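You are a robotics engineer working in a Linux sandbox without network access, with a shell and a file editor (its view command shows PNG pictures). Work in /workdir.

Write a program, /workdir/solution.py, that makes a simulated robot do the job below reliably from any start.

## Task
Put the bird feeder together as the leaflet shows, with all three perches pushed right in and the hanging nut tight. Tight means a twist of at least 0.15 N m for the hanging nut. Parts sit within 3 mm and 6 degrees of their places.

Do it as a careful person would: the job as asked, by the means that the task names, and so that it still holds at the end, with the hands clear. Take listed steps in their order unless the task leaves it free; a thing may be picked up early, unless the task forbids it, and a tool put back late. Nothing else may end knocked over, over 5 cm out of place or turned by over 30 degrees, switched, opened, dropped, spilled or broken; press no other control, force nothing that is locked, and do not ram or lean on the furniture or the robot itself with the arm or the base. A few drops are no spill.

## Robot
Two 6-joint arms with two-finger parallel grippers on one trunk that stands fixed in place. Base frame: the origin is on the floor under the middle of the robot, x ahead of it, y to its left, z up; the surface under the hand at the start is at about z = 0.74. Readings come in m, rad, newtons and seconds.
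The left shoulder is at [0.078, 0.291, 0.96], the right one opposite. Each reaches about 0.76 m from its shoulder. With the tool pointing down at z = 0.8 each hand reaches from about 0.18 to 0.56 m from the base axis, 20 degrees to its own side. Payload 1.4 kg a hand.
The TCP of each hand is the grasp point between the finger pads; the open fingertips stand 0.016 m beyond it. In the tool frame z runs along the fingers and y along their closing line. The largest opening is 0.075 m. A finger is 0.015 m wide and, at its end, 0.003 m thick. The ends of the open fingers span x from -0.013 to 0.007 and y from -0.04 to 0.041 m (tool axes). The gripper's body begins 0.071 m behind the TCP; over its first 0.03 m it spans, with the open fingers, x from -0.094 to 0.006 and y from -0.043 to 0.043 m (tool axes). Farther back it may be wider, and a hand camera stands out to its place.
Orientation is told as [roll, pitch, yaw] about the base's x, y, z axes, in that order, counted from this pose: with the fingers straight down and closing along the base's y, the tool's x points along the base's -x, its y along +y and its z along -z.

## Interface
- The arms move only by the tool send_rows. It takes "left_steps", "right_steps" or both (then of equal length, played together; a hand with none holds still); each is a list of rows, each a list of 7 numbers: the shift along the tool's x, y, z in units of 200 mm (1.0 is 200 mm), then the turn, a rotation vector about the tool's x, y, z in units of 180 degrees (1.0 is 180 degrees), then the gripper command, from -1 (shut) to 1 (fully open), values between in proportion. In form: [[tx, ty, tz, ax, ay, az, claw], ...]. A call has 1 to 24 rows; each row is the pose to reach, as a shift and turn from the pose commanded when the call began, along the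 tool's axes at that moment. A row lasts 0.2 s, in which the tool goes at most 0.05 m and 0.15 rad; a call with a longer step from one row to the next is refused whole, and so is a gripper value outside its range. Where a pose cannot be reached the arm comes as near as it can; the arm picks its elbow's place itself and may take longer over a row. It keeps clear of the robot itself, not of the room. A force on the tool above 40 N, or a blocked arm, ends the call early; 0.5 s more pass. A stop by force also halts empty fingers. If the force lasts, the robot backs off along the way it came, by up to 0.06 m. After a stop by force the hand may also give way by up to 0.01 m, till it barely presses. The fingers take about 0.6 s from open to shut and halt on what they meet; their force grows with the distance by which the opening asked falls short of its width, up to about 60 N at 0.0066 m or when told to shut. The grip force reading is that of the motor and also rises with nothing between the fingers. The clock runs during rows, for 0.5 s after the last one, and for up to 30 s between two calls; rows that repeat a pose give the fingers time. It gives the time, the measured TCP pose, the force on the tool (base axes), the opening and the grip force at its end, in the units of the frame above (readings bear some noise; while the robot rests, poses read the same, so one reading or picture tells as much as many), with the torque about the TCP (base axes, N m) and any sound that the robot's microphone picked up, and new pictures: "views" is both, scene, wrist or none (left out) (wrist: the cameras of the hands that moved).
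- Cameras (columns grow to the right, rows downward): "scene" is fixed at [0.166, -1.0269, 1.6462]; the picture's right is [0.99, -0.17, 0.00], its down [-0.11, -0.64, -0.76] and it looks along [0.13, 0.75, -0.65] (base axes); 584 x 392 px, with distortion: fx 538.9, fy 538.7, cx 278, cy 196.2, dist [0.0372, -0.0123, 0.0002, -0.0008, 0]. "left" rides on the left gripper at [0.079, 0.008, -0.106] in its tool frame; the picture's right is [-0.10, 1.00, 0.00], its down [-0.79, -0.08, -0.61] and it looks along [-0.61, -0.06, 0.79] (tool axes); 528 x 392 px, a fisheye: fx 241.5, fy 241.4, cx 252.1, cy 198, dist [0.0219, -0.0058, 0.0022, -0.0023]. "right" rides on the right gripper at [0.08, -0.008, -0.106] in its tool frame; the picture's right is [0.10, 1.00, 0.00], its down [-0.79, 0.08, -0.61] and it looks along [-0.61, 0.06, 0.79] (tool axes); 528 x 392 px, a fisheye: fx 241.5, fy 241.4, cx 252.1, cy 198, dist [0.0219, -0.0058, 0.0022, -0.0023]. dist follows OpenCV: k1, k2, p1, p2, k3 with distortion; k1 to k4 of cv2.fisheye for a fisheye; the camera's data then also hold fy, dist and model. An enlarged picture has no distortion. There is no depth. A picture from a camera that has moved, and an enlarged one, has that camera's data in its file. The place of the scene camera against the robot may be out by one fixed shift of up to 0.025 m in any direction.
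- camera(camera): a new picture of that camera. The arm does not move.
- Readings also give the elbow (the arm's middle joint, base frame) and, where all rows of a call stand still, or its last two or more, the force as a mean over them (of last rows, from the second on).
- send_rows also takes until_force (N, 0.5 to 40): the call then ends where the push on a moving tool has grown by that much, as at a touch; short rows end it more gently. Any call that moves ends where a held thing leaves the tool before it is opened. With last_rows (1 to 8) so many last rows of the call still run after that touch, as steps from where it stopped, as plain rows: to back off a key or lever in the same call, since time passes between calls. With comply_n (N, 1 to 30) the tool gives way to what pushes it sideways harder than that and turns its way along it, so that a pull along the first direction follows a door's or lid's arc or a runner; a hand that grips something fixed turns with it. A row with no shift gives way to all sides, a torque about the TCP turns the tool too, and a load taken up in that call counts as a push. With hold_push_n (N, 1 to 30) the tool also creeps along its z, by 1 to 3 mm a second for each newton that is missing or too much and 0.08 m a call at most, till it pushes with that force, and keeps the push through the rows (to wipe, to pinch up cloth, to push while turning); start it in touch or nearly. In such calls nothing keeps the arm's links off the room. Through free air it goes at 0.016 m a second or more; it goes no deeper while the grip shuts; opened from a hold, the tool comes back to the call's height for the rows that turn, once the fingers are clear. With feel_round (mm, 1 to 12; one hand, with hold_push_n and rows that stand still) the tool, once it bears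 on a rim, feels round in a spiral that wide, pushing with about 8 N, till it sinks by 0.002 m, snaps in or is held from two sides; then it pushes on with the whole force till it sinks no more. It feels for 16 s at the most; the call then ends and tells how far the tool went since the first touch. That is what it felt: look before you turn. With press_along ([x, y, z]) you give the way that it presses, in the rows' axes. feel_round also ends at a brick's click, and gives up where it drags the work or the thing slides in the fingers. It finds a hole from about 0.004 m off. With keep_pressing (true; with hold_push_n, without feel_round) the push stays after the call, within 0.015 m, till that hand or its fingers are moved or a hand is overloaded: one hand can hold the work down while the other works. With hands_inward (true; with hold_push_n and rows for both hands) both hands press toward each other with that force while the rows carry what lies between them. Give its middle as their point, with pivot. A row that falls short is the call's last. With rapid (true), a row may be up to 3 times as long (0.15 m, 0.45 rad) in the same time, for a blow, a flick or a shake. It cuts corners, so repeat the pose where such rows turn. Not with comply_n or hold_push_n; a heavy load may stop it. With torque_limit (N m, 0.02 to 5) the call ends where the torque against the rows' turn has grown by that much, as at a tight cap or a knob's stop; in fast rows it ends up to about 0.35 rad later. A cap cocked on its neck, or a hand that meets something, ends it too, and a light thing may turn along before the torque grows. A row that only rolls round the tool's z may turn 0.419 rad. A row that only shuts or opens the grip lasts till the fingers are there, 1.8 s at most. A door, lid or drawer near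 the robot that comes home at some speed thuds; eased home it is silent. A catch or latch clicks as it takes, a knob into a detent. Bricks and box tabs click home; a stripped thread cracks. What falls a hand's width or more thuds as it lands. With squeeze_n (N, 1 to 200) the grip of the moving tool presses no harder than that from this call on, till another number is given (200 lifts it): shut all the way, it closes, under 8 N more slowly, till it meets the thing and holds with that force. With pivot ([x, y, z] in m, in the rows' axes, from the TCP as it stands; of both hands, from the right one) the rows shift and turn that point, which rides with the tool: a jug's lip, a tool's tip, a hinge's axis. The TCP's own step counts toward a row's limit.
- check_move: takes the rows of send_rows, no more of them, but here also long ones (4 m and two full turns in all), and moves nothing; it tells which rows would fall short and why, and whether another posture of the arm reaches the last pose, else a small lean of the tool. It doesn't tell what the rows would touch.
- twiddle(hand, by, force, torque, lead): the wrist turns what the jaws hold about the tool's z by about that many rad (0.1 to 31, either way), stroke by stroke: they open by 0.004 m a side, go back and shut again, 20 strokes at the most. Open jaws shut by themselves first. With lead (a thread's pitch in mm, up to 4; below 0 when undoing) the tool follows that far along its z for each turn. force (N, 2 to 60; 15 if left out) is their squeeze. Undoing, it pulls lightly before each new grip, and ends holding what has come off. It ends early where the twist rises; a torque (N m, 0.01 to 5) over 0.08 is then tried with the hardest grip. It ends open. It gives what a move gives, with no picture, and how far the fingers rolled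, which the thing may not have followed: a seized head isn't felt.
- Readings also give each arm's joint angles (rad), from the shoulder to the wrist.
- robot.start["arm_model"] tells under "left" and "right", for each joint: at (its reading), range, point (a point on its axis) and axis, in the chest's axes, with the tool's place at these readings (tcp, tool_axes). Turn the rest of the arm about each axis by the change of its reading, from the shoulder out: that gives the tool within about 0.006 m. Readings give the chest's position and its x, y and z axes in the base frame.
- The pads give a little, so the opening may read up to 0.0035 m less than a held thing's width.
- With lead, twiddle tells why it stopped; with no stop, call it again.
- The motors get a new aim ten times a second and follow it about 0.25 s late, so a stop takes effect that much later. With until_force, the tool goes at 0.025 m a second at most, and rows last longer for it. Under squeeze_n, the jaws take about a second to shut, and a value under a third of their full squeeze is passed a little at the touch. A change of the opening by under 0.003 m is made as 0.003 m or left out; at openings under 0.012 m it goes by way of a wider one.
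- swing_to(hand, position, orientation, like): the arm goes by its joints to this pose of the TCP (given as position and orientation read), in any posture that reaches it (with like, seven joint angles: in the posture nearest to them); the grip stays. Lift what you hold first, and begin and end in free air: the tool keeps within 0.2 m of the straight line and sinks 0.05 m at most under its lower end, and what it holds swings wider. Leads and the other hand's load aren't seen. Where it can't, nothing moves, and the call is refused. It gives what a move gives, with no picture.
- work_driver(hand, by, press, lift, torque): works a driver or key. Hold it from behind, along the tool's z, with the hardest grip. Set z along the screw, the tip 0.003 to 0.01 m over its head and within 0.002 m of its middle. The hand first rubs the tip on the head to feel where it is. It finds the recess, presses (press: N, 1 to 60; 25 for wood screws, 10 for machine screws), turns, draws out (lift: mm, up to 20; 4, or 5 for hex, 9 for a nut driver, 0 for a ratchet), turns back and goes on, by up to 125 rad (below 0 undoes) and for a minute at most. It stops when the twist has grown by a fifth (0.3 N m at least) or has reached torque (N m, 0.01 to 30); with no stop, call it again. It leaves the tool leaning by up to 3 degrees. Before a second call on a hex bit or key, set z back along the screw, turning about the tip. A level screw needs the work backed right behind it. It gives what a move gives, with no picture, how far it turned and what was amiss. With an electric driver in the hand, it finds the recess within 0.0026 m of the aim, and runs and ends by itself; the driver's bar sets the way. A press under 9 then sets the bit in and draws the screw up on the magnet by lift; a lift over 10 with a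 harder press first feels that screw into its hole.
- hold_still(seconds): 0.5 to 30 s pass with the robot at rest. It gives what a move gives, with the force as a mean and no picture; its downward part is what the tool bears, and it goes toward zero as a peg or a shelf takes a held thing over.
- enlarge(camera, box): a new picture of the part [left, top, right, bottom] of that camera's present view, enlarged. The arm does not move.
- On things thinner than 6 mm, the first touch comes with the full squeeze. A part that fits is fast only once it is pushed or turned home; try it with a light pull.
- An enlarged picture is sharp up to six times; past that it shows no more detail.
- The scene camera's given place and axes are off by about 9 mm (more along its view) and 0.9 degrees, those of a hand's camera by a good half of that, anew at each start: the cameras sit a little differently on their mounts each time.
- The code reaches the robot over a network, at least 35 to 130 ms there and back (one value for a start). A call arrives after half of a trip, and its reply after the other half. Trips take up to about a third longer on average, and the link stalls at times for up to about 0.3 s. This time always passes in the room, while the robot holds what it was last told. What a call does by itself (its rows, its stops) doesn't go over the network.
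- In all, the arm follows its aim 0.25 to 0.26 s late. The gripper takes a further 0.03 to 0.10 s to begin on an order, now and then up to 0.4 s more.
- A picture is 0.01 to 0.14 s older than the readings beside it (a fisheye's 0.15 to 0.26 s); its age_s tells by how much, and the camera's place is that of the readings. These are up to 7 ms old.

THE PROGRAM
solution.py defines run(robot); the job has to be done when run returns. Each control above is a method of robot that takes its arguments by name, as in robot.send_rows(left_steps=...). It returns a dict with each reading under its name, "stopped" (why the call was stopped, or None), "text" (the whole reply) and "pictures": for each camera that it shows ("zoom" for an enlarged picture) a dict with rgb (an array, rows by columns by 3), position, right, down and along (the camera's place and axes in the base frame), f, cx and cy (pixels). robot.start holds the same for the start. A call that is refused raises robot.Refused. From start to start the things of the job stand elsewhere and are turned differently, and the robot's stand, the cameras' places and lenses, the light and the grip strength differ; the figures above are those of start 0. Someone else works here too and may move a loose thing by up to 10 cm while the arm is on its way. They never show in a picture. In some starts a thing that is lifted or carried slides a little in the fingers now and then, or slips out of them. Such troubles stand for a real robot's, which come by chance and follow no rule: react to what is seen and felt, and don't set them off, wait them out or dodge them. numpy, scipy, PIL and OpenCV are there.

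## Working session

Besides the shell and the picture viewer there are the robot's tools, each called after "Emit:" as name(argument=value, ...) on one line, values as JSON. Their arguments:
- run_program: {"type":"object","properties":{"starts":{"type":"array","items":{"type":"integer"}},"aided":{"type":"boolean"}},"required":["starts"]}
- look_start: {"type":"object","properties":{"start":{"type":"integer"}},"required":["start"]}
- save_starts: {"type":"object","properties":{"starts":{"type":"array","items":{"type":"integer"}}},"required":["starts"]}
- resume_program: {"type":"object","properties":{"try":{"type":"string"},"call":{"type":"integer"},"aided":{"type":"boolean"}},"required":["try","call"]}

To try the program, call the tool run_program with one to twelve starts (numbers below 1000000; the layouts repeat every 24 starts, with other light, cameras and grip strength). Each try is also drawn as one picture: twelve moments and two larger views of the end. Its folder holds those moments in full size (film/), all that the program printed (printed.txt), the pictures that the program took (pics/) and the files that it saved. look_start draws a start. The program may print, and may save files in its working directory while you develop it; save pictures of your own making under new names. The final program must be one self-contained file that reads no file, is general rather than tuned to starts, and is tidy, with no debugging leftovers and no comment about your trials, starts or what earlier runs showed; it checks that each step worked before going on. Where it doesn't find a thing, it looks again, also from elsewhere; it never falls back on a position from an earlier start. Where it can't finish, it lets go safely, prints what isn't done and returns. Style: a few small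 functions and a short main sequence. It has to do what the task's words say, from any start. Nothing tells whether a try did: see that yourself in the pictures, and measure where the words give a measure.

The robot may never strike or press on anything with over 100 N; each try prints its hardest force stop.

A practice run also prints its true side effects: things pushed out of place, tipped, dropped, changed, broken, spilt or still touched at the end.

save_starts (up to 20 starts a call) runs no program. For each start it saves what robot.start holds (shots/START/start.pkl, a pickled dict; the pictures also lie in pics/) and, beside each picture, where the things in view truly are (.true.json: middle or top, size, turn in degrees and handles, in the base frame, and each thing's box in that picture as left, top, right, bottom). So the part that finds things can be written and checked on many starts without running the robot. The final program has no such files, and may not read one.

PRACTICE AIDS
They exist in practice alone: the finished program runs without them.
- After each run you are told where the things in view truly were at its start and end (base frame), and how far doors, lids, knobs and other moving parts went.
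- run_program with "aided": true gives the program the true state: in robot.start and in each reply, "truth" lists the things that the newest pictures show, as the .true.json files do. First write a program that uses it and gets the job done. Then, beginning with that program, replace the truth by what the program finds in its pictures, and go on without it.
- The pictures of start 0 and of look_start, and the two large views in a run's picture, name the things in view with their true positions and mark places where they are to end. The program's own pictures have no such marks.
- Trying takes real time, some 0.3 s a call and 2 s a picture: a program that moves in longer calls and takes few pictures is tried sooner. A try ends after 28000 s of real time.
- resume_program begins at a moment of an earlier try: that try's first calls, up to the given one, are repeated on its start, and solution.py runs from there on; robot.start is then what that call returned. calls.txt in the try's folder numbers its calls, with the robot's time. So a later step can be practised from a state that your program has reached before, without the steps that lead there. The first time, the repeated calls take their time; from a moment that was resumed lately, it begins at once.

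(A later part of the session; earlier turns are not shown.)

View /workdir/runs/084_start133/film.png

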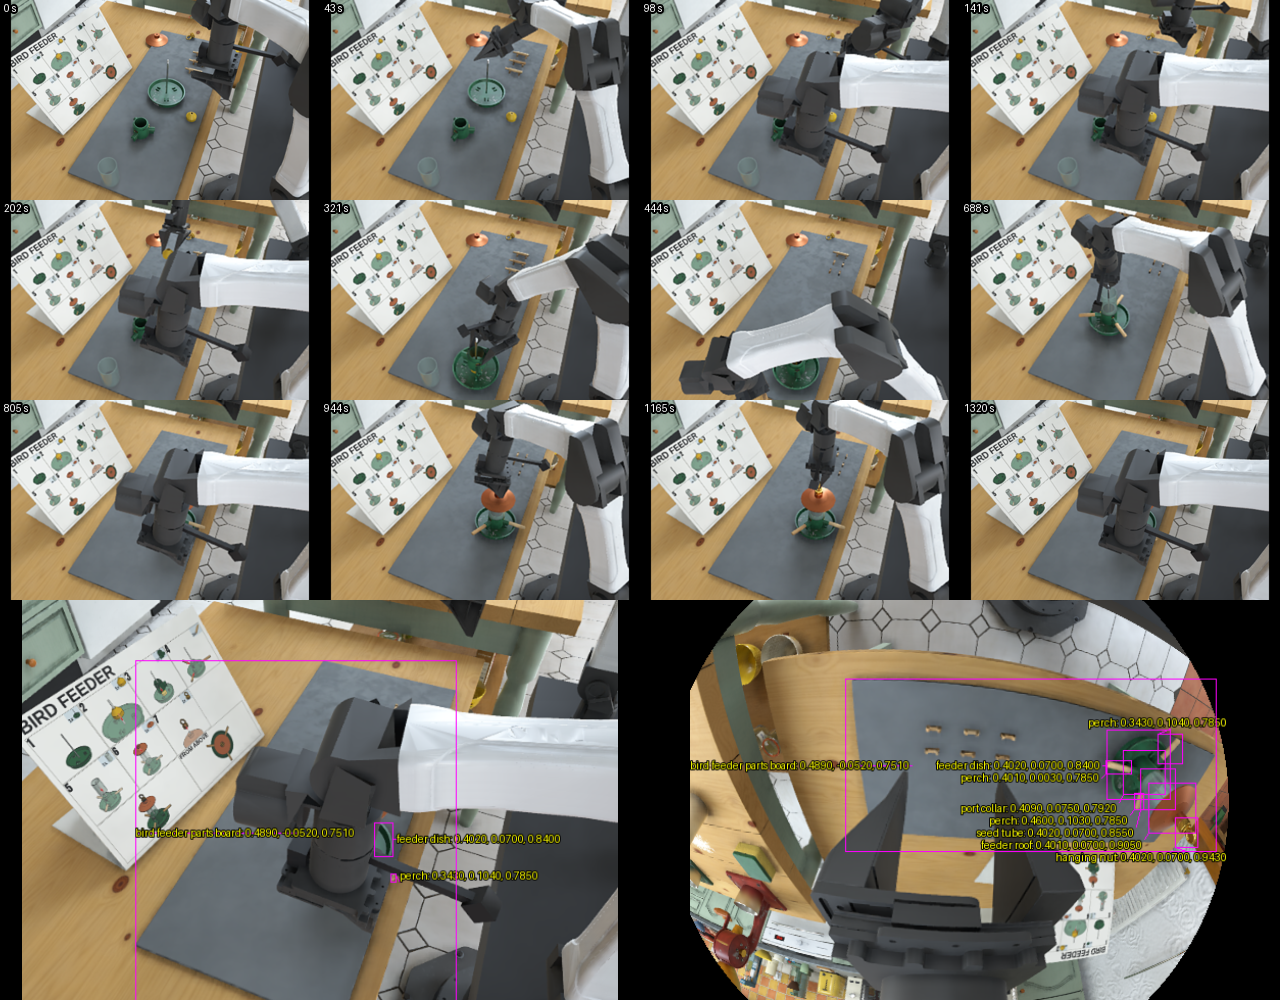

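```bash
cd /workdir && sed -n 28,85p src/d_arm.py; cat src/e_look.py
```

```text
    """Drives one arm. `aim` is where its motors are told to be; they stick within `friction` of it."""

    def __init__(self, bench, side):
        super().__init__(bench.belief, bench.robot.start, side)
        self.bench, self.claw, self.outward = bench, 1.0, 1 if side == "left" else -1
        self.read(tool_pose(bench.robot.start, side))
        self.aim, self.friction = self.joints, array([3, 8, 5.5, 6, 6.5, 6]) / 1000
        self.gripped, self.burden = 0.0, 0.0       # the width and the weight of what it holds
        self.force = np.zeros(3)                   # on the tool, beyond that weight
        self.shunned = []                          # postures in which the present step went wrong

    @property
    def other(self):
        return next(arm for arm in self.bench.arms if arm is not self)

    @property
    def held(self):
        return [part for part in self.bench.parts if part.known and part.rides_on(self)]

    def send(self, aims, loaded, **options):
        """Plays joint aims as rows, and tells whether a limit ended them. Only a load keeps a long lead."""
        way = np.vstack([self.aim, *aims])
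        poses = self.linkage.forward(way + self.strain(way, self.burden * Z))
        steps = twist_between(SAME, inv(poses[0]) @ poses[1:])
        rows = np.c_[steps[:, :3] / 0.2, steps[:, 3:] / pi, np.full(len(steps), self.claw)].tolist()
        try:
            reply = self.bench.robot.send_rows(**{self.side + "_steps": rows}, **options)
        except self.bench.robot.Refused as why:
            self.aim = self.joints
            raise Trouble("a move was refused: %s" % why)
        self.read(tool_pose(reply, self.side))
        self.gap, self.force = reply[self.side + "_finger_gap"], reply[self.side + "_force"] + self.burden * Z
        fell_short = "out of reach" in reply["text"]
        lead = (aims[-1] - self.joints) * (not reply["stopped"] and not fell_short)
        self.aim = self.joints + (lead if loaded else np.clip(lead, -self.friction, self.friction))
        for part in self.held:
            if part.parent is self and (self.gap < 0.6 * self.gripped or "left the tool" in reply["text"]):
                self.burden = 0
                part.lose()
                raise Slip("the %s slipped out" % part.kind.name)
        if fell_short and np.ptp(way, axis=0).any():
            raise Trouble("the %s arm did not get there" % self.side)
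        if reply["stopped"] and not options.keys() & {"torque_limit", "until_force"}:
            raise Trouble("the %s arm was stopped: %s" % (self.side, reply["stopped"]))
        return bool(reply["stopped"])

    def strain(self, joints, force):
        """How far ahead each joint has to be aimed for the fingertips to push with this force."""
        return self.linkage.screws(joints, 0.01 * Z)[..., :3] @ force / STIFFNESS

    def efforts(self, path):
        """How many rows each step of a path of joint angles takes at the top speed."""
        steps = twist_between(self.linkage.forward(path[:-1]), self.linkage.forward(path[1:]))
        turns = abs(np.diff(path, axis=0)).max(1)
        return np.max([norm(steps[:, :3]) / 0.04, norm(steps[:, 3:]) / 0.12, turns / 0.17], 0)

    def follow(self, path, pace=1.0, push=None, rows=1, **options):
        """Follows a dense path of joint angles at a share of the top speed, aiming ahead by each joint's friction.


# ---------------------------------------------------------------- finding the parts

def least_agreement(part):
    """The share of its edges that a picture has to bear out; the collar's round body alone agrees at any turn."""
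    return 0.72 if part.kind is COLLAR and not part.parent and not part.strayed else 0.55


def margin(arm, part):
    """How far from its believed place a part may show to this camera."""
    jacobian = part.seen_from(arm.camera)[:3]
    return 0.006 + 2.5 * np.sqrt(np.linalg.eigvalsh(jacobian @ arm.belief.cov @ jacobian.T).max())


def photograph(arm, part=None):
    """A picture from the hand's camera, enlarged on where the part may be; None if that is out of view."""
    if part is None:
        data = arm.bench.robot.camera(camera=arm.side)["pictures"][arm.side]
    else:
        points = apply(inv(arm.camera.pose) @ part.pose, part.kind.skin)
        usable = arm.lens.shows(points) & (unit(points)[:, 2] > 0.55)
        if usable.mean() < 0.4:
            return None
        pixels = arm.lens.pixels(points[usable])
        border = (margin(arm, part) / norm(points[usable]) * arm.lens.focal[0])[:, None]
        low, high = (pixels - border).min(0), (pixels + border).max(0)
        half = np.clip((high - low).max() / 2, 44, 150)
        middle = np.clip((low + high) / 2, half, arm.lens.size - half - 1)
        corners = np.r_[middle - half, middle + half].astype(int).tolist()
        data = arm.bench.robot.enlarge(camera=arm.side, box=corners)["pictures"]["zoom"]
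    picture = Picture(data)
    arm.read(picture.read_pose @ inv(arm.mount))
    return picture


def blockers(arm, part=None):
    """The solids that may hide the part from this camera, with their poses in the camera's frame."""
    found = [solid for hand in arm.bench.arms if part is not hand.tips for solid in hand.solids()]
    found.append(([Hull(box(*arm.bench.PLATFORM.T / MM))], SAME))
    eye, whole = arm.camera.pose[:3, 3], part.parent if part in (arm.bench.rod, arm.bench.lugs) else part
    for other in arm.bench.parts:
        if other.known and other is not whole and not other.kind.clear:
            if part is None or norm(np.cross(other.middle - eye, unit(part.middle - eye))) < (
                    other.kind.radius + 1.5 * part.kind.radius):
                found.append((other.kind.solids, other.pose))
    return [(solids, inv(arm.camera.pose) @ pose) for solids, pose in found]


def turnings(pose, kind):
    """Stacks of the poses that come from turning this one about the vertical."""
    middle, period = apply(pose, kind.middle), kind.period if abs(pose[2, 2]) > 0.98 else 2 * pi
    turns = frame(middle, np.outer(np.arange(-18, 18) * period / 36, Z)) @ frame(-middle) @ pose
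    return np.split(turns, 2) if period else [turns[:1]]


def measure(arm, part, picture, turning=()):
    """Finds the part in the picture near where it is believed, or in any turn of some poses, and updates the belief.
    Tells whether it is there, or gives None if too little of it can show."""
    camera, kind, hiding = arm.camera.pose, part.kind, blockers(arm, part)
    crop = Crop(picture, kind, inv(camera) @ part.pose, margin(arm, part))

    def expected():
        rows, sight = both(camera).T @ part.seen_from(arm.camera), apply(inv(camera), part.middle)
        to_origin = lever((inv(camera) @ part.pose)[:3, 3] - sight)
        noise = to_origin @ np.diag(np.repeat([0.12 * MM, 0.15 * MM / kind.radius], 3) ** 2) @ to_origin.T
        noise[:3, :3] += np.outer(sight, sight) * 0.004 ** 2
        return rows, rows @ arm.belief.cov @ rows.T + noise

    def trial(start):
        part.local = start
        prior, (jacobian, doubt) = inv(camera) @ part.pose, expected()
        _, pose, left_open = scan(crop, kind, prior[None], doubt, hiding)
        pose, information, agreement = fit(crop, kind, sift(crop, kind, pose, left_open, hiding), prior, doubt, hiding)
        return agreement, start, jacobian, doubt, twist_between(prior, pose), information

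    before = part.local
    starts = [before @ inv(part.pose) @ stack[scan(crop, kind, inv(camera) @ stack, expected()[1], hiding)[0]]
              for pose in turning for stack in turnings(pose, kind)]
    agreement, start, jacobian, doubt, twist, information = best(map(trial, starts or [before]))
    surprise, moved = twist @ solve(doubt, twist), both(camera) @ twist * [1, 1, 0, 0, 0, 0]
    if agreement > least_agreement(part) and 12 < surprise < 25 and not part.parent:
        part.loosen(np.outer(moved, moved))        # the part was moved; the arm is not to blame
        agreement, start, jacobian, doubt, twist, information = trial(start)
    seen = bool(agreement > least_agreement(part) and twist @ solve(doubt, twist) < 25)
    part.local = start if seen else before
    if seen:
        arm.belief.update(jacobian, doubt, twist, information)
    return seen if information.any() else None


def look(arm, part):
    """Measures a part in a new picture; if it isn't as believed, allows that it or the arm is a little off."""
    picture = photograph(arm, part)
    seen = picture and measure(arm, part, picture)
    if seen is False and part in arm.bench.parts:
        before = arm.belief.cov.copy()
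        arm.loosen(np.diag(np.r_[np.zeros(arm.PLAY.start), 4 * arm.PLAY_SIZE] ** 2))
        part.loosen(spread(4, 4, 4, 6, 6, 6) if part.parent else spread(12, 12, 0, 0, 0, 8 * bool(part.kind.period)))
        turning = [] if part.parent or part.kind is DISH else [part.pose]
        seen = measure(arm, part, photograph(arm, part) or picture, turning)
        if not seen:
            arm.belief.cov = before
    return seen


def likely_places(arm, part, picture):
    """The two places at which the picture best shows a part's colour: on the arm's half of the board, or,
    for a part that has strayed, also beside the board, in the dish, and below where it was last."""
    bench, kind = arm.bench, part.kind
    height = 0.015 if kind is DISH else apply(kind.rest, kind.middle)[2]
    hiding = [(solids, pose) for solids, pose in blockers(arm) if not part.strayed or solids is not DISH.solids]
    colour, outside = from_above(picture, arm.camera.pose, height, hiding, bench.board), bench.outside(GRID)
    spots = colour_spots(colour, bench.board, kind, part.strayed | (outside > -0.015))
    ignored = [other for other in bench.parts if other.rides_on(part) or not other.known] + bench.cradles
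    if part.strayed:
        spots *= np.clip(0.8 - 5 * outside, 0, 1)
        spots += 0.3 * np.exp(-(norm(GRID - part.middle[:2]) / 0.04) ** 2)
        ignored.append(bench.dish)
    else:
        spots[(outside > 0.05) | (GRID[..., 1] * arm.outward < -0.01 - kind.radius)] = 0
    spots[bench.distance(np.dstack([GRID, np.full(spots.shape, BOARD + 0.015)]), ignored, False) < 0.006] = 0
    for _ in range(2):
        if spots.max() > 0.12:
            yield (place := GRID.reshape(-1, 2)[spots.argmax()])
            spots[norm(GRID - place) < max(0.03, 0.7 * kind.radius)] = 0


def try_place(arm, part, place):
    """Tells whether a part shows near this place: at rest on the board, astride its edge, or anyhow if it strayed."""
    bench, kind = arm.bench, part.kind
    part.rest(*place, spot_of(part.pose, kind)[2], 4 + 0.12 * kind.radius / MM)
    poses = [part.pose]
    if part.strayed:
        ground = bench.ground(place) + FLOOR * (norm(place - bench.dish.middle[:2]) < 0.06)
        poses = [frame((*place, ground)) @ kind.lying(tilt) for tilt in kind.falls]
        part.place(None, poses[0], spread(10, 10, 5, 7, 7, 10))
    if kind.rest is SAME and abs(bench.outside(place)) < 0.02 + 0.3 * kind.radius:
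        poses.append(frame((*place, TABLE)) @ kind.lying(0.75 * (BOARD - TABLE) / kind.bulk[0][1]))
        part.loosen(spread(3, 3, 1.5, 3, 3, 0))
    aim_along(arm, part)
    close = photograph(arm, part)
    seen = bool(close and measure(arm, part, close, poses))
    part.strayed |= seen and len(poses) > 1 and bench.outside(part.middle) > -0.012
    return seen


def has_twin(bench, part):
    """Whether a like part is believed at the same place, so that one thing has been taken for both."""
    return any(norm(other.middle - part.middle) < (0.011 if part.strayed or other.strayed else 0.02)
               for other in bench.parts if other.known and other.kind is part.kind and other is not part)


def examine(bench, part):
    """Makes out from close by how a part that has strayed lies; tells whether a look from another side bears it out."""
    arm, sides = nearest(bench, part), []
    park(arm.other)
    for _ in range(3):
        watch_over(arm, part.middle, sides)
        if sides and look(arm, part):
            return True
        if not try_place(arm, part, part.middle[:2]):
            break
        sides.append(unit(arm.camera.pose[:3, 3] - part.middle))
    return False


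def search(arm, wanted):
    """Looks from where the hand is for those of these parts whose place isn't known."""
    picture = photograph(arm)
    for part in [part for part in wanted if not part.known]:
        last_seen, start = (part.parent, part.local), arm.joints
        for place in list(likely_places(arm, part, picture)):
            seen = try_place(arm, part, place) and (not part.strayed or examine(arm.bench, part))
            part.known = seen and not has_twin(arm.bench, part)
            if part.known:
                break
            part.parent, part.local = last_seen
        if norm(arm.joints - start) > 0.01:
            picture = photograph(arm)


def aim_along(arm, part):
    """Notes that a part's place was read off this camera's picture, so that it shares the camera's errors."""
    change = np.eye(len(arm.belief.cov))
    carried = (lever(part.pose[:3, 3] - arm.camera.pose[:3, 3]) @ arm.camera.jacobian())[:3]
    sight = part.pose[:3, 3] - arm.camera.pose[:3, 3]
    change[part.errors][:2] += (carried - np.outer(sight / sight[2], carried[2]))[:2]
    arm.belief.cov = change @ arm.belief.cov @ change.T


def hand_poses(at, yaws, tilts, rolls=0.0):
    """Poses of the tool at a point; with a positive tilt the camera rises over that point."""
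    return chain(frame(at), spin(Z, yaws), FINGERS_DOWN, spin(Y, tilts), spin(X, rolls))


def lookouts(arm):
    """Poses of the tool from which its camera overlooks the board; the arm parks at the first."""
    return [hand_poses((x, arm.outward * y, z), arm.outward * yaw, tilt)[0] for x, y, z, yaw, tilt in (
        (0.3, 0.33, 1.0, 0, -0.05), (0.38, 0.22, 1.04, -0.4, -0.35), (0.45, 0.33, 1.0, 0, -0.3),
        (0.3, 0.12, 1.0, -0.5, -0.05))]


def park(*arms):
    """Takes arms to their side, as far as the way is free; twice, as one may first be in the other's way."""
    for arm in arms * len(arms):
        home = lookouts(arm)[0]
        if abs(arm.joints - arm.joints_for(home)).max() > 0.15:
            arm.try_travel(home)


def watch(arm, point, prefer, distances=(0.19, 0.25, 0.32)):
    """Brings the camera to see a point past the fingers, from the free place that gets the best mark for its joint
    angles, the way to the camera and its distance. Tells whether there was such a place."""
    if any(part.kind is ROOF for part in arm.held):
        sights = unit(array([(-0.04, 0, 1)]))
    else:
        sights = unit(array([(-0.25, 0, 1), (-0.7, 0.65, 0.75), (-0.7, -0.65, 0.75)]))[:3 if arm.gap < 0.02 else 1]
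    aimed = frame(-arm.mount[:3, 3] - np.multiply.outer(distances, sights))
    poses = chain(hand_poses(point, angles(18), np.arange(-1.3, 0.61, 0.19), np.arange(-0.9, 1, 0.3)), aimed)
    joints, eyes = arm.joints_for(poses), (poses @ arm.mount)[:, :3, 3] - point
    leeway = arm.leeway(joints)
    marks = np.where(leeway > 0.1, prefer(np.nan_to_num(joints), unit(eyes), norm(eyes)) + np.minimum(leeway, 0.3), -99)
    ranked = np.argsort(-marks)[:min((marks > -99).sum(), 1500)]
    sight_lines = point + eyes[ranked, None] * np.linspace(0.2, 0.9, 8)[:, None]
    room = arm.bench.distance(sight_lines, arm.held + arm.other.held, arm.bench.calibrated)
    open_view = (np.minimum(room, arm.other.distance(sight_lines)) / norm(sight_lines - point)).min(1, initial=0.25)
    marks = marks[ranked] + 5 * open_view
    ranked = ranked[np.argsort(-marks)[:(open_view > 0).sum()]]
    for batch in np.array_split(ranked, 10):
        free = batch[arm.clearance(joints[batch]) > 0.022] if len(batch) else []
        if len(free) and arm.try_travel(poses[free[0]]):
            return True
    return False


def watch_across(arm, point, axis, steep):
    """Brings the camera to see a point from close by, across this axis, and about this steeply from above."""
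    return watch(arm, point, lambda joints, ways, distances: -abs(ways @ axis) - 0.5 * abs(ways[:, 2] - steep)
                 - 4 * distances - 0.05 * norm(joints - arm.joints))


def watch_near(arm, point, pose):
    """Brings the camera to see a point from a posture close to that for this pose, so that their errors are alike."""
    near = arm.joints_for(pose)
    return watch(arm, point, lambda joints, ways, distances: -norm(joints - near) - 2 * distances)


def watch_over(arm, point, sides=()):
    """Brings the camera to see a point from half above, and not from these sides."""
    def prefer(joints, ways, distances):
        alike = (ways @ np.reshape(sides, (-1, 3)).T).max(1, initial=0.75)
        return -3 * abs(ways[:, 2] - 0.75) - 3 * abs(distances - 0.25) - 0.3 * norm(joints - arm.joints) - 6 * alike

    return watch(arm, point, prefer)


def nearest(bench, part):
    return min(bench.arms, key=lambda arm: norm(arm.linkage.points[0] - part.middle))


def sweep(bench, wanted):
    """Searches for these parts over where they were lost, from where the hands are, and from the lookouts;
    tells whether all were found."""
    for part in wanted:
        if part.strayed and not part.known and watch_over(arm := nearest(bench, part), part.middle):
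            search(arm, [part])
    views = [(arm, None) for arm in bench.arms] + [(arm, pose) for arm in bench.arms for pose in lookouts(arm)[::-1]]
    for arm, pose in views:
        if all(part.known for part in wanted):
            break
        if pose is not None:
            park(arm.other)
            arm.try_travel(pose)
        search(arm, wanted)
    return all(part.known for part in wanted)


def take_stock(bench, parts):
    """Looks whether those of these parts that are loose are still where they were, and finds those that aren't."""
    for part in parts:
        if part.known and part.parent is None:
            arm = min(bench.arms, key=lambda arm: norm(arm.pose[:3, 3] - part.middle))
            riders = [rider for rider in (bench.roof, bench.collar) if rider.parent is part]
            others = [(arm.other, part)] + [(arm, rider) for rider in riders]
            if look(arm, part) is False and not any(look(*pair) for pair in others) or has_twin(bench, part):
                part.lose()
    if not sweep(bench, parts):
        missing = [part for part in parts if not part.known]
        for part in missing:
            part.lose()
        raise Trouble("cannot find the " + missing[0].kind.name)


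def calibrate(arm):
    """Looks at the dish from postures far apart, which shows the errors of the arm's joints and camera."""
    dish, visited = arm.bench.dish, [arm.joints]

    def novelty(joints, ways, distances):
        return cdist(joints, visited).min(1) - 0.25 * norm(joints - arm.joints) - 3 * distances - 9 * (ways[:, 2] < 0.6)

    for _ in range(6):
        if watch(arm, dish.pose[:3, 3] + 0.02 * Z, novelty, (0.3, 0.34, 0.38)):
            visited.append(arm.joints)
            if look(arm, dish) is False:
                take_stock(arm.bench, [dish])


def outline_board(bench, greys):
    """Puts the board where these maps from above are grey, with other colours round it."""
    size = (BOARD_SIZE / 0.0025).astype(int)
    kernel = np.pad(np.ones(size), 12, constant_values=-2)
    score = cv2.filter2D(np.sign(np.sum(greys, 0)).astype(np.float32), -1, kernel, borderType=cv2.BORDER_CONSTANT)
    bench.board = GRID.reshape(-1, 2)[score.argmax()] + np.outer((-0.5, 0.5), BOARD_SIZE)


def survey(bench):
    """Learns the errors of both arms, and finds the board."""
    for arm in bench.arms:
        for pose in lookouts(arm)[:2] * (arm.claw == 1):
            arm.travel(pose)
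            if look(arm, arm.tips):
                break
        arm.grip(0)
    take_stock(bench, [bench.dish])
    greys = []
    for arm in bench.arms:
        park(arm.other)
        calibrate(arm)
        for pose in lookouts(arm)[1::-1]:
            arm.travel(pose)
            colour = from_above(photograph(arm), arm.camera.pose, 0, blockers(arm), bench.board)
            greys.append(np.where(norm(colour) < 0.25, 1.5, -1.0 * (colour[..., 0] < 9)))
    outline_board(bench, greys)


def find_parts(bench):
    """Finds all parts, and notes the cradles in which the perches lie."""
    take_stock(bench, bench.parts)
    bench.calibrated = True
    bench.perches.sort(key=lambda perch: norm(perch.middle - bench.dish.middle))
    for perch, cradles in zip(bench.perches, bench.cradles):
        cradles.place(perch, SAME, spread(0.1, 0.1, 0.1, 0.1, 0.1, 0.1))
        cradles.attach(None)
```

```bash
cd /workdir && cat src/f_handle.py
```

```text
# ---------------------------------------------------------------- handling

ROUND = spin(Z, angles(18))
FEEDER_WEIGHT = 10                                 # in newtons; the loose parts weigh next to nothing
OVER = ROD_TOP + 7 * MM                            # the height over the board at which a part clears the rod


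class Grip:
    """Ways to hold a part: poses of the tool in its frame, turns that leave it the same, width, squeeze,
    how much wider the fingers open, poses that are second best, and poses for a part that has fallen over."""

    def __init__(self, poses, turns, width, squeeze, slack=22, makeshift=(), righting=()):
        self.poses, self.worth = array([*poses, *makeshift]), np.repeat([1, 0.4], [len(poses), len(makeshift)])
        self.righting = array([*poses, *righting])
        self.turns, self.width, self.squeeze = turns, width * MM, squeeze
        self.gap = min((width + slack) * MM, OPEN)

    def holds(self, arm):
        return arm.claw == -1 and abs(arm.gap - self.width + 0.001) < 0.004


def tip_grips(heights, tilts, yaws=0.0, across=SAME):
    """Poses of the tool that hold with the ends of the fingers at these heights of a part's axis."""
    return chain(shift(Z, array(heights) * MM), across, hand_poses(0 * Z, yaws, array(tilts) * DEG), shift(Z, -0.01))


def side_grips(heights, tilts):
    """Tip grips in which the hand leans toward the part's x, with its camera on top or below."""
    return np.vstack([tip_grips(heights, tilts), tip_grips(heights, -array(tilts), pi)])


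GRIPS = {
    DISH: Grip(tip_grips((160, 177), (-30, -15, 0), angles(18)), SAME[None], 6, 60),
    CONE: Grip(np.vstack([tip_grips(9.5, (12, 16, 20)), tip_grips(11, (-10, -25))]), ROUND, 38, 35,
               righting=[*side_grips((6, 10), (30, 40, 50, 65, 75, 85, 95, 110, 135)), *tip_grips(12, (25, 40, 50))]),
    COLLAR: Grip(tip_grips(46, (-30, 12, 16, 20), angles(18)[:6]), THIRDS, 56, 55,
                 righting=side_grips((30, 46), (45, 60, 75, 90, 135))),
    PERCH: Grip(tip_grips(49.5, (-25, -15, -5, 5, 12), pi, inv(LYING)), spin(Z, angles(36)), 12, 60, 8,
                np.vstack([tip_grips(49.5, (-10, 0), 0, inv(LYING)),
                           tip_grips(49.5, (-10, 0, 12, 24), pi, inv(LYING))]) @ shift(Z, -0.004)),
    TUBE: Grip(tip_grips((55, 70), (-55, -40, -25, -10)), ROUND, 54.6, 20, righting=side_grips(55, (45, 60, 75))),
    ROOF: Grip(tip_grips(26, (-45, -30, -15, 0, 12)), ROUND, 25.2, 45),
    NUT: Grip(tip_grips(6, (-130, -110, -95, -80, -70, 70, 90, 110, 130)), ROUND, 26, 45, 18,
              righting=side_grips(6, (25, 40))),
}


def rate_ways(arm, part, way, holds, grip=None):
    """The marks for bringing a part along a way, for each turn and hold."""
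    grip = grip or GRIPS[part.kind]
    return arm.rate(way @ (grip.turns[:, None] @ holds)[:, :, None], [grip.gap, grip.width], part)


def approach(tools, length):
    """These poses of the tool, drawn back as steeply as the pads allow."""
    across = tools[..., :3, 1]
    return frame(unit(Z - across * across[..., 2:]) * length) @ tools


def to_lift(bench, part, least=0.045):
    """How far a part has to be lifted, to be off the rod if it is on it."""
    on_rod = part is not bench.dish and norm((part.middle - bench.dish.middle)[:2]) < 0.02
    return max(least, (BOARD + OVER + 0.004 - part.pose[2, 3]) * on_rod)


def rate_grasps(arm, part, holds):
    """The marks for taking a part where it is, for each turn and hold."""
    grip = GRIPS[part.kind]
    tools = part.pose @ grip.turns[:, None] @ holds
    lifts = np.linspace(to_lift(arm.bench, part), 0, int(to_lift(arm.bench, part) / 0.06) + 2)
    return arm.rate(np.stack([approach(tools, lift) for lift in lifts], 2), [grip.gap, grip.width], part)


def from_over(pose):
    return shift(Z, array([0.045, 0])) @ pose


def plan_carry(bench, part, way, detour=0.0):
    """The mark, arm and hold for picking a part up and bringing it along a way. A hold that can only be taken
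    after the part has been moved counts with the share `detour`."""
    plans, holds = [], GRIPS[part.kind].poses
    ends = [rate_ways(arm, part, way, holds).max(0) * GRIPS[part.kind].worth for arm in bench.arms]
    for arm, marks in zip(bench.arms, array(ends)):
        if marks.any():
            marks[marks > 0] *= rate_grasps(arm, part, holds[marks > 0]).max(0)
        plans.append((marks.max(), arm, holds[marks.argmax()]))
    if detour * np.max(ends) > best(plans)[0]:
        lifted = max(rate_grasps(arm, part, holds).max() for arm in bench.arms)
        plans.append((detour * np.max(ends) * lifted ** 0.3, None, None))
    return best(plans)


def open_for(arm, part, joints):
    """Opens the fingers round a part, a little wider than they need if there is room in this posture."""
    gaps = np.minimum(GRIPS[part.kind].gap + array([0, 0.005, 0.01]), OPEN)
    arm.grip(max(gaps, key=lambda gap: gap + min(3 * (arm.clearance(joints[None], [gap], part)[0] - 0.002), 0)))


def grasp(arm, part, hold):
    """Shuts the hand on a part."""
    grip, marks = GRIPS[part.kind], rate_grasps(arm, part, hold[None])
    if not marks.any():
        raise Cramped("the %s arm cannot reach the %s" % (arm.side, part.kind.name))
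    hold, planned = grip.turns[marks.argmax()] @ hold, part.pose
    open_for(arm, part, arm.joints_for(part.pose @ hold))
    arm.travel(approach(part.pose @ hold, 0.045))
    for length in (0.02, 0):
        if not look(arm, part) or abs(twist_between(planned, part.pose)[5]) > 20 * DEG:
            raise Trouble("the %s is not as it was" % part.kind.name)
        arm.settle(approach(part.pose @ hold, length), 1.3 * MM + 0.1 * length)
    arm.grip(0, grip.squeeze)
    if not grip.holds(arm):
        raise Trouble("missed the " + part.kind.name)
    part.picked_at, arm.gripped = None if part.strayed else part.pose, arm.gap
    part.place(arm, inv(hold), spread(0.1, 0.4, 0.1, 1, 0.1, 1))
    allow_slide(part, 2)


def allow_slide(part, size):
    """Allows that a held part has slid by some millimetres, and as many degrees, between the pads."""
    part.loosen(spread(*size * array([1, 0.1, 1, 0.3, 1.3, 0.3])), shift(Z, 0.01))
    part.loosen(spread(0, 0, 0, 0, 0, 1.3 * size * bool(part.kind.period)), part.local)


def pick(arm, part, hold, lift=0.045):
    grasp(arm, part, hold)
    arm.bear(FEEDER_WEIGHT * (part.kind is DISH))
    arm.settle(shift(Z, to_lift(arm.bench, part, lift)) @ arm.pose, 3 * MM)
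    if not look(arm, part):
        raise Trouble("lost the " + part.kind.name)


class Track:
    """A straight way of a held part along the z of a frame fixed on another part; stations are heights on it."""

    def __init__(self, arm, part, base, frames, stations):
        self.arm, self.part, self.base, grip = arm, part, base, GRIPS[part.kind]
        ways = base.pose @ chain(frames, grip.turns)[:, None] @ shift(Z, array(stations))
        marks = arm.rate(ways @ inv(part.local), [grip.gap, grip.width], part, 4 * MM)
        if marks.max() == 0:
            raise Cramped("the %s arm cannot bring the %s there" % (arm.side, part.kind.name))
        self.frame = chain(frames, grip.turns)[marks.argmax()]
        self.up = (base.pose @ self.frame)[2, :3] * [1, 1, 0]
        self.aside = shift(self.up, 0.8 * MM)      # a level part dips as it starts to move

    def tool(self, height, sway=SAME):
        return self.base.pose @ self.frame @ shift(Z, height) @ self.aside @ sway @ inv(self.part.local)

    @property
    def height(self):
        return (inv(self.base.pose @ self.frame) @ self.part.pose)[2, 3]

    def settle(self, height, within):
        self.arm.settle(self.tool(height), within, self.part.local[:3, 3], self.part.pose[:3, 2])

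    def sink(self, stop):
        """Goes down in short steps as long as the part follows; tells whether it got there."""
        for k, height in enumerate(np.r_[np.arange(self.height - 0.006, stop, -0.006), stop - 0.002, stop - 0.003]):
            self.arm.glide(self.tool(height), 0.25, -min(k, 1) * self.part.pose[:3, 2])
            if self.height < stop + 0.001 or self.height > height + 0.0045:
                break
        return self.height < stop + 0.002

    def wiggle(self, stop):
        """Presses lightly while it leads the part round in a spiral, and turns a keyed one to and fro;
        tells whether the part then goes down."""
        t = np.linspace(0, 1, 100)
        spiral = 2.5 * MM * np.sin(pi * t ** 1.5) * np.exp(8j * pi * t)
        turns = np.sin(6 * pi * t) * 3.5 * DEG * (self.part.kind is COLLAR)
        poses = self.tool(self.height, frame(np.c_[spiral.real, spiral.imag, 0 * t], np.outer(turns, Z)))
        self.arm.follow(self.arm.joints_for(poses), 0.25, -3.5 * self.part.pose[:3, 2], rows=28)
        return self.sink(stop)

    def probe(self, start, stop):
        """Tries again from this height, a little aside or turned; tells whether the part went down anywhere."""
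        first, ring = self.aside, np.arctan2(self.up[1], self.up[0]) + array([0, 1, -1, 2, -2, 3]) * pi / 3
        asides = frame(2.7 * MM * np.c_[np.cos(ring), np.sin(ring), 0 * ring])
        for aside in spin(Z, array([2.5, -2.5, 5, -5]) * DEG) if self.part.kind is COLLAR else asides:
            self.arm.glide(self.tool(start), 0.25, 0 * Z)
            self.aside = first @ aside
            self.settle(start, MM)
            if self.sink(stop):
                return True
        self.aside = first
        return False


def let_go(arm, part, parent):
    arm.bear(0)
    part.attach(parent)
    open_for(arm, part, arm.joints)
    arm.withdraw()


def look_over(arm, parts):
    """Looks at parts that stand together, from half above; tells whether the first was seen."""
    watch_over(arm, parts[0].middle * [1, 1, 0] + Z * (BOARD + 0.04))
    return [look(arm, part) for part in parts][0]


def find_lugs(arm):
    """Looks closely at the lugs, which alone show how the dish is turned."""
    dish, lugs = arm.bench.dish, arm.bench.lugs
    if look_over(arm, [dish]) and (picture := photograph(arm, lugs)):
        dish.loosen(spread(0, 0, 0, 0, 0, 3))
        measure(arm, lugs, picture, [lugs.pose])
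        dish.local, lugs.local = lugs.pose, SAME


def set_down(arm, part, goals):
    """Sets a held part down at the easiest of these poses."""
    grip = GRIPS[part.kind]
    goals = chain(goals, grip.turns)
    marks = arm.rate(from_over(goals[:, None]) @ inv(part.local), [grip.gap, grip.width], part, 4 * MM)
    goal = goals[marks.argmax()]
    arm.travel(shift(Z, 0.02) @ goal @ inv(part.local))
    allow_slide(part, 2)
    look(arm, part)
    arm.settle(shift(Z, 0.009) @ goal @ inv(part.local), 2 * MM)
    arm.glide(shift(Z, -0.002) @ goal @ inv(part.local), 0.15)
    let_go(arm, part, None)
    part.rest_again(5)
    part.strayed = False
    if not look_over(arm, [other for other in (arm.bench.collar,) if other.parent is part] + [part]):
        part.lose()
        take_stock(arm.bench, [part])


def any_spots(bench):
    return bench.dice.uniform([bench.board[0, 0], -0.35, -pi], [bench.board[1, 0], 0.35, pi], (900, 3))


def spots_near(bench, spot):
    return bench.dice.normal(spot, [0.02, 0.02, 0.25], (25, 3))


def free_places(bench, part, spots, tilt=None):
    """The poses for those spots (x, y, yaw) at which a part, with all that rides on it, would stand free on the board:
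    at rest, or at this tilt."""
    rest = part.kind.lying(np.arccos(part.kind.rest[2, 2]) if tilt is None else tilt)
    load = [other for other in bench.parts if other.known and other.rides_on(part)]
    skin = apply(rest @ inv(part.pose), np.vstack([apply(other.pose, other.kind.skin) for other in load]))
    skin = np.vstack([skin * [share, share, 1] for share in (0.3, 0.65, 1)])
    on_board = (abs(spots[:, :2] - bench.board.mean(0)) < BOARD_SIZE / 2 - 0.6 * part.kind.bulk[0][1] - 0.015).all(1)
    poses = frame(spots[on_board] * [1, 1, 0] + Z * BOARD, spots[on_board] * Z)
    standing = apply(poses, skin[skin[:, 2] < 0.09])
    room = np.minimum(bench.distance(standing, load, room=False), bench.distance(standing + 0.03 * Z, load))
    return poses[room.min(1, initial=1) > 0.012] @ rest


def arrange(bench, part, mark):
    """Moves a part to the place on the board that gets the best mark, unless its mark is good already."""
    here, spots, top, chosen = part.local, any_spots(bench), 1.5 * mark(), None
    for _ in range(3 * int(top < 1.5 * bench.good)):
        for goal in free_places(bench, part, spots)[:120]:
            part.local = goal
            worth = mark()
            part.local = here
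            if worth > top:
                ease, arm, hold = plan_carry(bench, part, from_over(goal))
                if worth * ease ** 0.3 > top:
                    top, chosen = worth * ease ** 0.3, (arm, hold, goal)
        spots = spots_near(bench, spot_of(chosen[2], part.kind)) if chosen else any_spots(bench)
    if chosen:
        arm, hold, goal = chosen
        pick(arm, part, hold, 0.02)
        set_down(arm, part, goal)
        park(arm)


def is_amiss(bench, part):
    """Whether a part has fallen over, or into the dish."""
    tilt = np.arccos(np.clip(part.pose[2, 2], -1, 1)) - np.arccos(part.kind.rest[2, 2])
    in_dish = norm((part.middle - bench.dish.middle)[:2]) < 0.08
    return part.strayed and not part.parent and (abs(tilt) > 10 * DEG or in_dish)


def pick_up_fallen(bench, part):
    """Sets a part that is amiss back on the board: at rest, or leaning so little that it rights itself,
    or else at least in a better place to do so."""
    kind, holds, plans = part.kind, GRIPS[part.kind].righting, []
    takes = [rate_grasps(arm, part, holds).max(0) for arm in bench.arms]
    leans = [lean * DEG for lean in (20, 35, 50) if kind.rest is SAME and lean < 25 + 30 * (kind in (CONE, ROOF))]
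    for rank, tilt in enumerate([None, *leans, *(fall for fall in kind.falls if kind.rest is SAME and abs(fall) > 1)]):
        for goal in free_places(bench, part, any_spots(bench), tilt)[:40]:
            for arm, take in zip(bench.arms, takes):
                if take.any():
                    marks = rate_ways(arm, part, from_over(goal), holds[take > 0]).max(0) * take[take > 0]
                    worth = marks.max() * 0.4 ** rank / (1 + 3 * norm(goal[:2, 3] - part.middle[:2]))
                    plans.append((worth, arm, holds[take > 0][marks.argmax()], goal))
    if not any(plan[0] for plan in plans):
        raise Cramped("cannot pick up the fallen " + kind.name)
    _, arm, hold, goal = best(plans)
    pick(arm, part, hold)
    set_down(arm, part, goal)
    park(arm)


def prepare(bench, part, plan, outlook=lambda: 1):
    """Moves the feeder, while its rod is free, and then the part, if that makes for a better plan; gives the plan."""
    if not bench.roof.rides_on(bench.dish):
        arrange(bench, bench.dish, lambda: (ahead := outlook()) and ahead * plan(0.15)[0])
    arrange(bench, part, lambda: plan(0)[0])
    mark, *how = plan(0)
    if mark == 0 or outlook() == 0:
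        raise Cramped("there is no room or reach for the " + part.kind.name)
    return how
```

```bash
cd /workdir && cat src/g_perch.py src/h_job.py
```

```text
# ---------------------------------------------------------------- fitting parts

HOME, MOUTH = 30 * MM, 48 * MM                     # how far out a tenon's tip is when home, and a socket's mouth

# Heights over the board at which a part meets its fit, is let go, and sits.
HEIGHTS = {kind: array(heights) * MM for kind, heights in {
    CONE: (182, 52, 13.5), COLLAR: (26, 13.5, 13.5), TUBE: (72.5, 63.5, 63.5), ROOF: (168, 139.5, 139.5),
    NUT: (182, 178, 178)}.items()}
NUT_SEAT, PITCH = 172.3 * MM, 1 * MM
EYE_GRIP = Grip(tip_grips(25, (0, -10), pi / 2), spin(Z, angles(24)), 5.1, 40, 35)


def doubt_across(part, base):
    """How unsure the part's place against its base is, across its own axis."""
    rows = (both(part.pose).T @ part.seen_from(base))[:2]
    return np.sqrt(np.linalg.eigvalsh(rows @ part.belief.cov @ rows.T).max())


def enter(track, meet, depth, marks):
    """Brings a held part onto or into its base at this height, and so much deeper. It looks at the part and at
    these marks, with the other hand too if need be; where the part bears on a rim, it backs off and tries again."""
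    arm, part, eyes = track.arm, track.part, [track.arm]
    for attempt in range(5):
        track.settle(meet + 0.007, 1.5 * MM)
        allow_slide(part, 1)
        seen = []
        for eye in eyes:
            look(eye, part)
            seen += [look(eye, mark) for mark in marks]
        if attempt in (1, 3) or attempt == 0 and (doubt_across(part, track.base) > 0.6 * MM or not any(seen)):
            arm.other.grip(0)
            point = apply(track.base.pose @ track.frame, Z * (meet + 0.007))
            if watch_across(arm.other, point, part.pose[:3, 2], 0.6 if part.kind is PERCH else 0.1):
                eyes = [arm, arm.other]
                seen += [look(arm.other, mark) for mark in marks]
                look(arm.other, part)
        if False in seen and not any(seen):
            raise Trouble("cannot see the feeder")
        track.settle(meet + 0.003, 0.7 * MM)
        if track.sink(meet - depth) or track.wiggle(meet - depth) or track.probe(meet + 0.003, meet - depth):
            return
        arm.bench.dish.loosen(spread(1, 1, 0, 0, 0, 1))
    raise Trouble("the %s does not go in" % part.kind.name)


def confirm(arm, part, marks):
    """Looks at a part on the feeder, from elsewhere too if need be; tells whether it is where it is believed.
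    A perch is looked at from its side."""
    axis = part.pose[:3, 2] * (part.kind is PERCH)
    for steep in (0.7, 0.4) if axis.any() else (None, 0.7, 0.3):
        if steep is None or watch(arm, part.middle, lambda joints, ways, distances: -3 * (
                abs(ways @ axis) + abs(ways[:, 2] - steep) + abs(distances - 0.22)) - 0.2 * norm(joints - arm.joints)):
            if [look(arm, thing) for thing in marks + [part]][-1]:
                return True
    return False


def check_seat(arm, part, marks, limits):
    """Makes sure that a part is within these limits of its seat, where it is believed, and gives how far off it is.
    One that was felt to go home need not show there, if it shows nowhere else."""
    base, seat, felt = part.parent, part.local, part.known
    part.known = True
    if not confirm(arm, part, marks):
        part.lose()
        if not sweep(arm.bench, [part]):
            if not felt:
                raise Trouble("cannot find the " + part.kind.name)
            part.place(base, seat, spread(1, 1, 1, 2, 2, 5))
        part.attach(base)
    off = inv(seat) @ part.local
    twisted = part.kind is COLLAR and abs(wrap(turned(Z, X, off[:3, 0]), COLLAR.period)) > 7 * DEG
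    askew = twisted or off[2, 2] < np.cos(9 * DEG)
    part.known, part.strayed = True, bool(askew or (abs(off[:3, 3]) > limits).any())
    if part.strayed:
        part.attach(None)
        raise Trouble("the %s is not in its place" % part.kind.name)
    return off[:3, 3]


def plan_perch(bench, perch, detour):
    taken = [other.local[:3, 2] for other in bench.perches if other.parent is bench.collar]
    way = shift(Z, array([MOUTH + 0.012, HOME]))
    return best((*plan_carry(bench, perch, bench.collar.pose @ socket @ way, detour), socket)
                for socket in SOCKETS if all(axis @ socket[:3, 2] < 0.5 for axis in taken))


def fit_perch(bench, perch):
    collar = bench.collar
    if perch.parent is not collar:
        arm, hold, socket = prepare(bench, perch, lambda detour: plan_perch(bench, perch, detour))
        pick(arm, perch, hold)
        track = Track(arm, perch, collar, socket, [MOUTH + 0.012, HOME])
        watch_near(arm, collar.middle + 0.02 * Z, track.tool(MOUTH))
        if not any([look(arm, part) for part in (collar, bench.dish)]):
            raise Trouble("cannot see the feeder")
        arm.travel(track.tool(MOUTH + 0.017))
        with suppress(Slip):
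            enter(track, MOUTH, MOUTH - HOME - 0.004, [collar, bench.dish])
            arm.glide(track.tool(HOME), 0.25, 0 * Z)
            arm.press(-4 * perch.pose[:3, 2])
        let_go(arm, perch, collar)
        if is_home(arm, perch, socket):
            return
    push_home(bench, perch)


def is_home(arm, perch, socket):
    """Measures whether a perch that has just been pushed is right in."""
    bench = arm.bench
    perch.place(bench.collar, socket @ shift(Z, HOME), spread(0.4, 0.4, 3, 3, 3, 0.1), socket @ shift(Z, MOUTH - 0.004))
    bench.dish.loosen(spread(1.5, 1.5, 0, 0, 0, 1))
    return check_seat(arm, perch, [bench.collar], array([4, 4, 15]) * MM)[2] < 2 * MM


def beyond(perch, gap):
    return frame(apply(perch.pose, Z * (74 * MM + gap)))


def plan_push(bench, perch):
    """The mark, the arm, and the tool's pose against the fingertips, for pushing on the end of a perch."""
    inward = -perch.pose[:3, 2]
    tools = hand_poses(0 * Z, angles(18), np.arange(-0.9, 0.7, 0.25), (-0.5, 0, 0.5)) @ shift(Z, -0.01)
    tools = tools[(tools[:, :3, 2] @ inward > -0.3) & (tools[:, :3, 0] @ inward > -0.4)]
    ways = array([beyond(perch, 0.02), beyond(perch, 0)]) @ tools[:, None]
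    marks = [arm.rate(ways, [0], perch) for arm in bench.arms]
    return best((row.max(), arm, tools[row.argmax()]) for row, arm in zip(marks, bench.arms))


def push_home(bench, perch):
    """Pushes on the end of a perch with shut fingertips; the perches fit loosely, and work their way out in time."""
    mark, arm, tool = plan_push(bench, perch)
    arm.grip(0)
    if mark > 0:
        arm.travel(beyond(perch, 0.02) @ tool)
        perch.loosen(spread(0, 0, 2, 0, 0, 0), perch.local)
        if not any([look(arm, part) for part in (bench.dish, perch)]):
            raise Trouble("cannot see the feeder")
        arm.settle(beyond(perch, 0.013) @ tool, 2 * MM)
        arm.glide(shift(Z, MM) @ beyond(perch, -1.5 * MM) @ tool, 0.15)
        arm.press(-2.5 * perch.pose[:3, 2])
        arm.glide(beyond(perch, 0.02) @ tool)
    if not is_home(arm, perch, max(SOCKETS, key=lambda socket: socket[:3, 2] @ perch.local[:3, 2])):
        raise Trouble("a perch does not go right in")


def plan_stack(bench, part, detour):
    return plan_carry(bench, part, bench.dish.pose @ shift(Z, np.linspace(OVER, HEIGHTS[part.kind][1], 3)), detour)


def plan_turning(bench):
    """The mark, the arm, and the tool's pose against the nut at the start of half a turn clockwise."""
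    way = bench.dish.pose @ shift(Z, HEIGHTS[NUT][2]) @ spin(Z, -np.linspace(0, pi, 7))
    rated = [(rate_ways(arm, bench.nut, way, EYE_GRIP.poses, EYE_GRIP), arm) for arm in bench.arms]
    return best((marks.max(), arm, chain(EYE_GRIP.turns, EYE_GRIP.poses)[marks.argmax()]) for marks, arm in rated)


def last_steps(bench):
    """How well the nut can be put on and turned, and the perches be pushed, where the feeder stands."""
    mark = min(1, 2 * plan_turning(bench)[0])
    for perch in bench.perches:
        mark = mark and min(mark, 3 * plan_push(bench, perch)[0])
    return mark and min(mark, 8 * plan_stack(bench, bench.nut, 0.2)[0])


def stack(bench, part):
    dish, (_, stop, seat) = bench.dish, HEIGHTS[part.kind]
    if part.rides_on(dish):
        return
    arm, hold = prepare(bench, part, lambda detour: plan_stack(bench, part, detour),
                        lambda: last_steps(bench) if part is bench.roof else 1)
    if part is bench.collar:
        find_lugs(arm)
    pick(arm, part, hold)
    base = bench.collar if part is bench.tube else dish
    track = Track(arm, part, base, shift(Z, -FLOOR * (base is not dish)), np.linspace(OVER, stop, 3))
    marks = [other for other in (bench.collar, bench.roof, dish) if other.rides_on(dish)]
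    watch_near(arm, bench.rod.pose[:3, 3] - 0.06 * Z, track.tool(OVER))
    if not any([look(arm, other) for other in marks + [bench.rod]]):
        raise Trouble("cannot see the feeder")
    arm.travel(track.tool(OVER + 0.006))
    try:
        with suppress(Slip):
            lower(track, marks)
    except Trouble:
        arm.glide(track.tool(OVER + 0.006))
        raise
    let_go(arm, part, base)
    turn = turned(Z, X, part.local[:3, 0]) if part is bench.nut else turned(Z, X, track.frame[:3, 0])
    part.place(base, frame(track.frame[:3, 3] + Z * seat, Z * turn), spread(0.6, 0.6, 2, 1.5, 1.5, 3))
    check_seat(arm, part, marks[-1:], 4.5 * MM)


def lower(track, marks):
    """Brings a held part from over the rod down to where it is let go."""
    arm, part, (meet, stop, _) = track.arm, track.part, HEIGHTS[track.part.kind]
    if meet < 0.1:
        allow_slide(part, 1)
        look(arm, part)
        arm.glide(track.tool(meet + 0.025))
    enter(track, meet, min(meet - stop, 0.012), marks + [arm.bench.rod] * int(meet > 0.1))
    if stop < meet - 0.013:
        park(arm.other)
        arm.glide(track.tool(stop + 0.008), 0.3)
        if not track.sink(stop):
            raise Trouble("the %s does not go down" % part.kind.name)


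def follow_feeder(arm):
    """Finds by the perches how far the feeder has been turned clockwise, short of a third of a turn."""
    dish, before, picture = arm.bench.dish, arm.bench.dish.local, photograph(arm)
    dish.loosen(spread(1, 1, 0, 0, 0, 3))
    for perch in arm.bench.perches:
        perch.loosen(spread(0, 0, 0.7, 0, 0, 0))
    for dish.local in before @ spin(Z, -angles(30)[:10]):
        if any(measure(arm, perch, picture) for perch in arm.bench.perches):
            return turned(Z, dish.local[:3, 0], before[:3, 0])
    dish.local = before
    return 0.0


class Strokes:
    """Half turns of the nut by its eye. The hand's turn counts clockwise from its first pose against the nut."""

    def __init__(self, bench):
        self.dish, self.roof, self.nut = bench.dish, bench.roof, bench.nut
        mark, self.arm, self.first = plan_turning(bench)
        if mark == 0:
            raise Cramped("cannot reach the nut's eye")

    def tool(self, turn):
        return self.dish.pose @ shift(Z, self.nut.local[2, 3]) @ spin(Z, -turn) @ self.first

    def reached(self, pose):
        return turned(Z, pose[:3, 1], self.tool(pi / 2)[:3, 1]) + pi / 2

    def swing(self, turn, **options):
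        poses = self.tool(np.linspace(self.reached(self.arm.pose), turn, 40))
        return self.arm.follow(self.arm.joints_for(poses), **options)

    def begin(self):
        """Brings the open fingers round the eye."""
        arm = self.arm
        arm.grip(EYE_GRIP.gap)
        arm.travel(arm.pose_at(arm.way_out(self.tool(np.linspace(0, pi, 7)))[-1]))
        if not [look(arm, part) for part in (self.nut, self.roof)][-1]:
            raise Trouble("cannot see the feeder")
        arm.follow(arm.way_out([self.tool(self.reached(arm.pose))])[::-1], 0.3)

    def stroke(self, longest, push):
        """Turns the nut, pressing it down; tells whether the wrist felt it tight or the heavy feeder turned along."""
        arm, nut = self.arm, self.nut
        start = (turned(Z, nut.local[:3, 0], self.first[:3, 1]) + 0.3) % pi - 0.3
        self.swing(start)
        look(arm, self.roof)
        arm.settle(self.tool(start), 1.2 * MM)
        arm.grip(0, EYE_GRIP.squeeze)
        if not EYE_GRIP.holds(arm):
            raise Trouble("missed the nut's eye")
        stopped = self.swing(min(pi, start + longest), push=-push * Z, torque_limit=0.3)
        end = self.reached(arm.pose)
        arm.grip(EYE_GRIP.gap)
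        dragged = follow_feeder(arm)
        self.first = spin(Z, dragged) @ self.first
        height = max(nut.local[2, 3] - PITCH * (end - start) / 2 / pi, NUT_SEAT)
        nut.place(self.dish, frame(Z * height, Z * (turned(Z, X, self.first[:3, 1]) - end)),
                  spread(0.2, 0.2, 1, 0.2, 0.2, 5))
        return stopped or dragged > 20 * DEG

    def finish(self):
        way = self.arm.way_out(self.tool(np.linspace(0, pi, 7)))
        self.swing(self.reached(self.arm.pose_at(way[0])))
        self.arm.follow(way, 0.3)


def tighten(bench, nut):
    """Turns the nut until it seems tight, and bears that out with a short stroke that presses down harder."""
    strokes = Strokes(bench)
    strokes.begin()
    tight = any(strokes.stroke(2 * pi, 4) and strokes.stroke(0.7, 10) for _ in range(18))
    strokes.finish()
    confirm(strokes.arm, nut, [bench.roof])
    if not tight or nut.local[2, 3] > NUT_SEAT + 2.5 * MM:
        raise Trouble("the nut does not get tight")


# ---------------------------------------------------------------- the job

def free_hands(bench):
    """Puts back what a hand still holds, and takes both hands away."""
    for arm in sorted(bench.arms, key=lambda arm: len(arm.held)):
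        for part in [part for part in arm.held if part.parent is arm]:
            goals = free_places(bench, part, any_spots(bench))[:40] if part.picked_at is None else part.picked_at
            set_down(arm, part, goals)
        if arm.clearance(arm.joints[None])[0] < 0.005:
            arm.grip(min(arm.gap + 0.02, OPEN))
            with suppress(Trouble):
                arm.withdraw()
        park(arm)
    park(*bench.arms)


def lower_and_open(bench):
    """The last resort: brings what a hand holds straight down until it touches, and lets go of it."""
    for arm in bench.arms:
        if arm.held:
            drop = min(apply(part.pose, part.kind.skin)[:, 2].min() for part in arm.held) - BOARD
            path = arm.line(shift(Z, -drop) @ arm.pose)
            arm.follow(path[np.isfinite(path).all(1)], 0.3, until_force=6)
            let_go(arm, next(part for part in arm.held if part.parent is arm), None)


def do_step(bench, step, part):
    if any(arm.held for arm in bench.arms):
        take_stock(bench, [bench.dish])
    free_hands(bench)
    take_stock(bench, bench.parts)
    for fallen in bench.parts * 3:
        if is_amiss(bench, fallen):
            pick_up_fallen(bench, fallen)
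    step(bench, part)


def attempt(action, bench, *details):
    """Tries an action several times, by and by asking for an easier layout, and where it was cramped
    with less room to spare; tells whether it worked."""
    bench.slack, bench.left.shunned, bench.right.shunned = 0.0, [], []
    for bench.good in [0.15] * 4 + [0.25] * 3 + [0.35] * 3:
        try:
            action(bench, *details)
            return True
        except Trouble as why:
            print("trouble:", why)
            bench.slack = min(bench.slack + 1.5 * MM * isinstance(why, Cramped), 3 * MM)
            for arm in bench.arms:
                arm.shunned += [] if isinstance(why, Slip) else [arm.joints]
    return False


def steps(bench):
    """The leaflet's steps; at the end the perches are pushed home once more."""
    perches = [(fit_perch, perch) for perch in bench.perches]
    return [(stack, bench.cone), (stack, bench.collar), *perches, (stack, bench.tube), (stack, bench.roof),
            (stack, bench.nut), (tighten, bench.nut), *perches]


def run(robot):
    bench = Bench(robot)
    ready = attempt(survey, bench) and attempt(find_parts, bench)
    to_do = steps(bench)
    while ready and to_do and attempt(do_step, bench, *to_do[0]):
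        to_do.pop(0)
    if not attempt(free_hands, bench):
        attempt(lower_and_open, bench)
    for step, part in to_do:
        print("not done: %s (%s)" % (step.__name__.replace("_", " "), part.kind.name))
```

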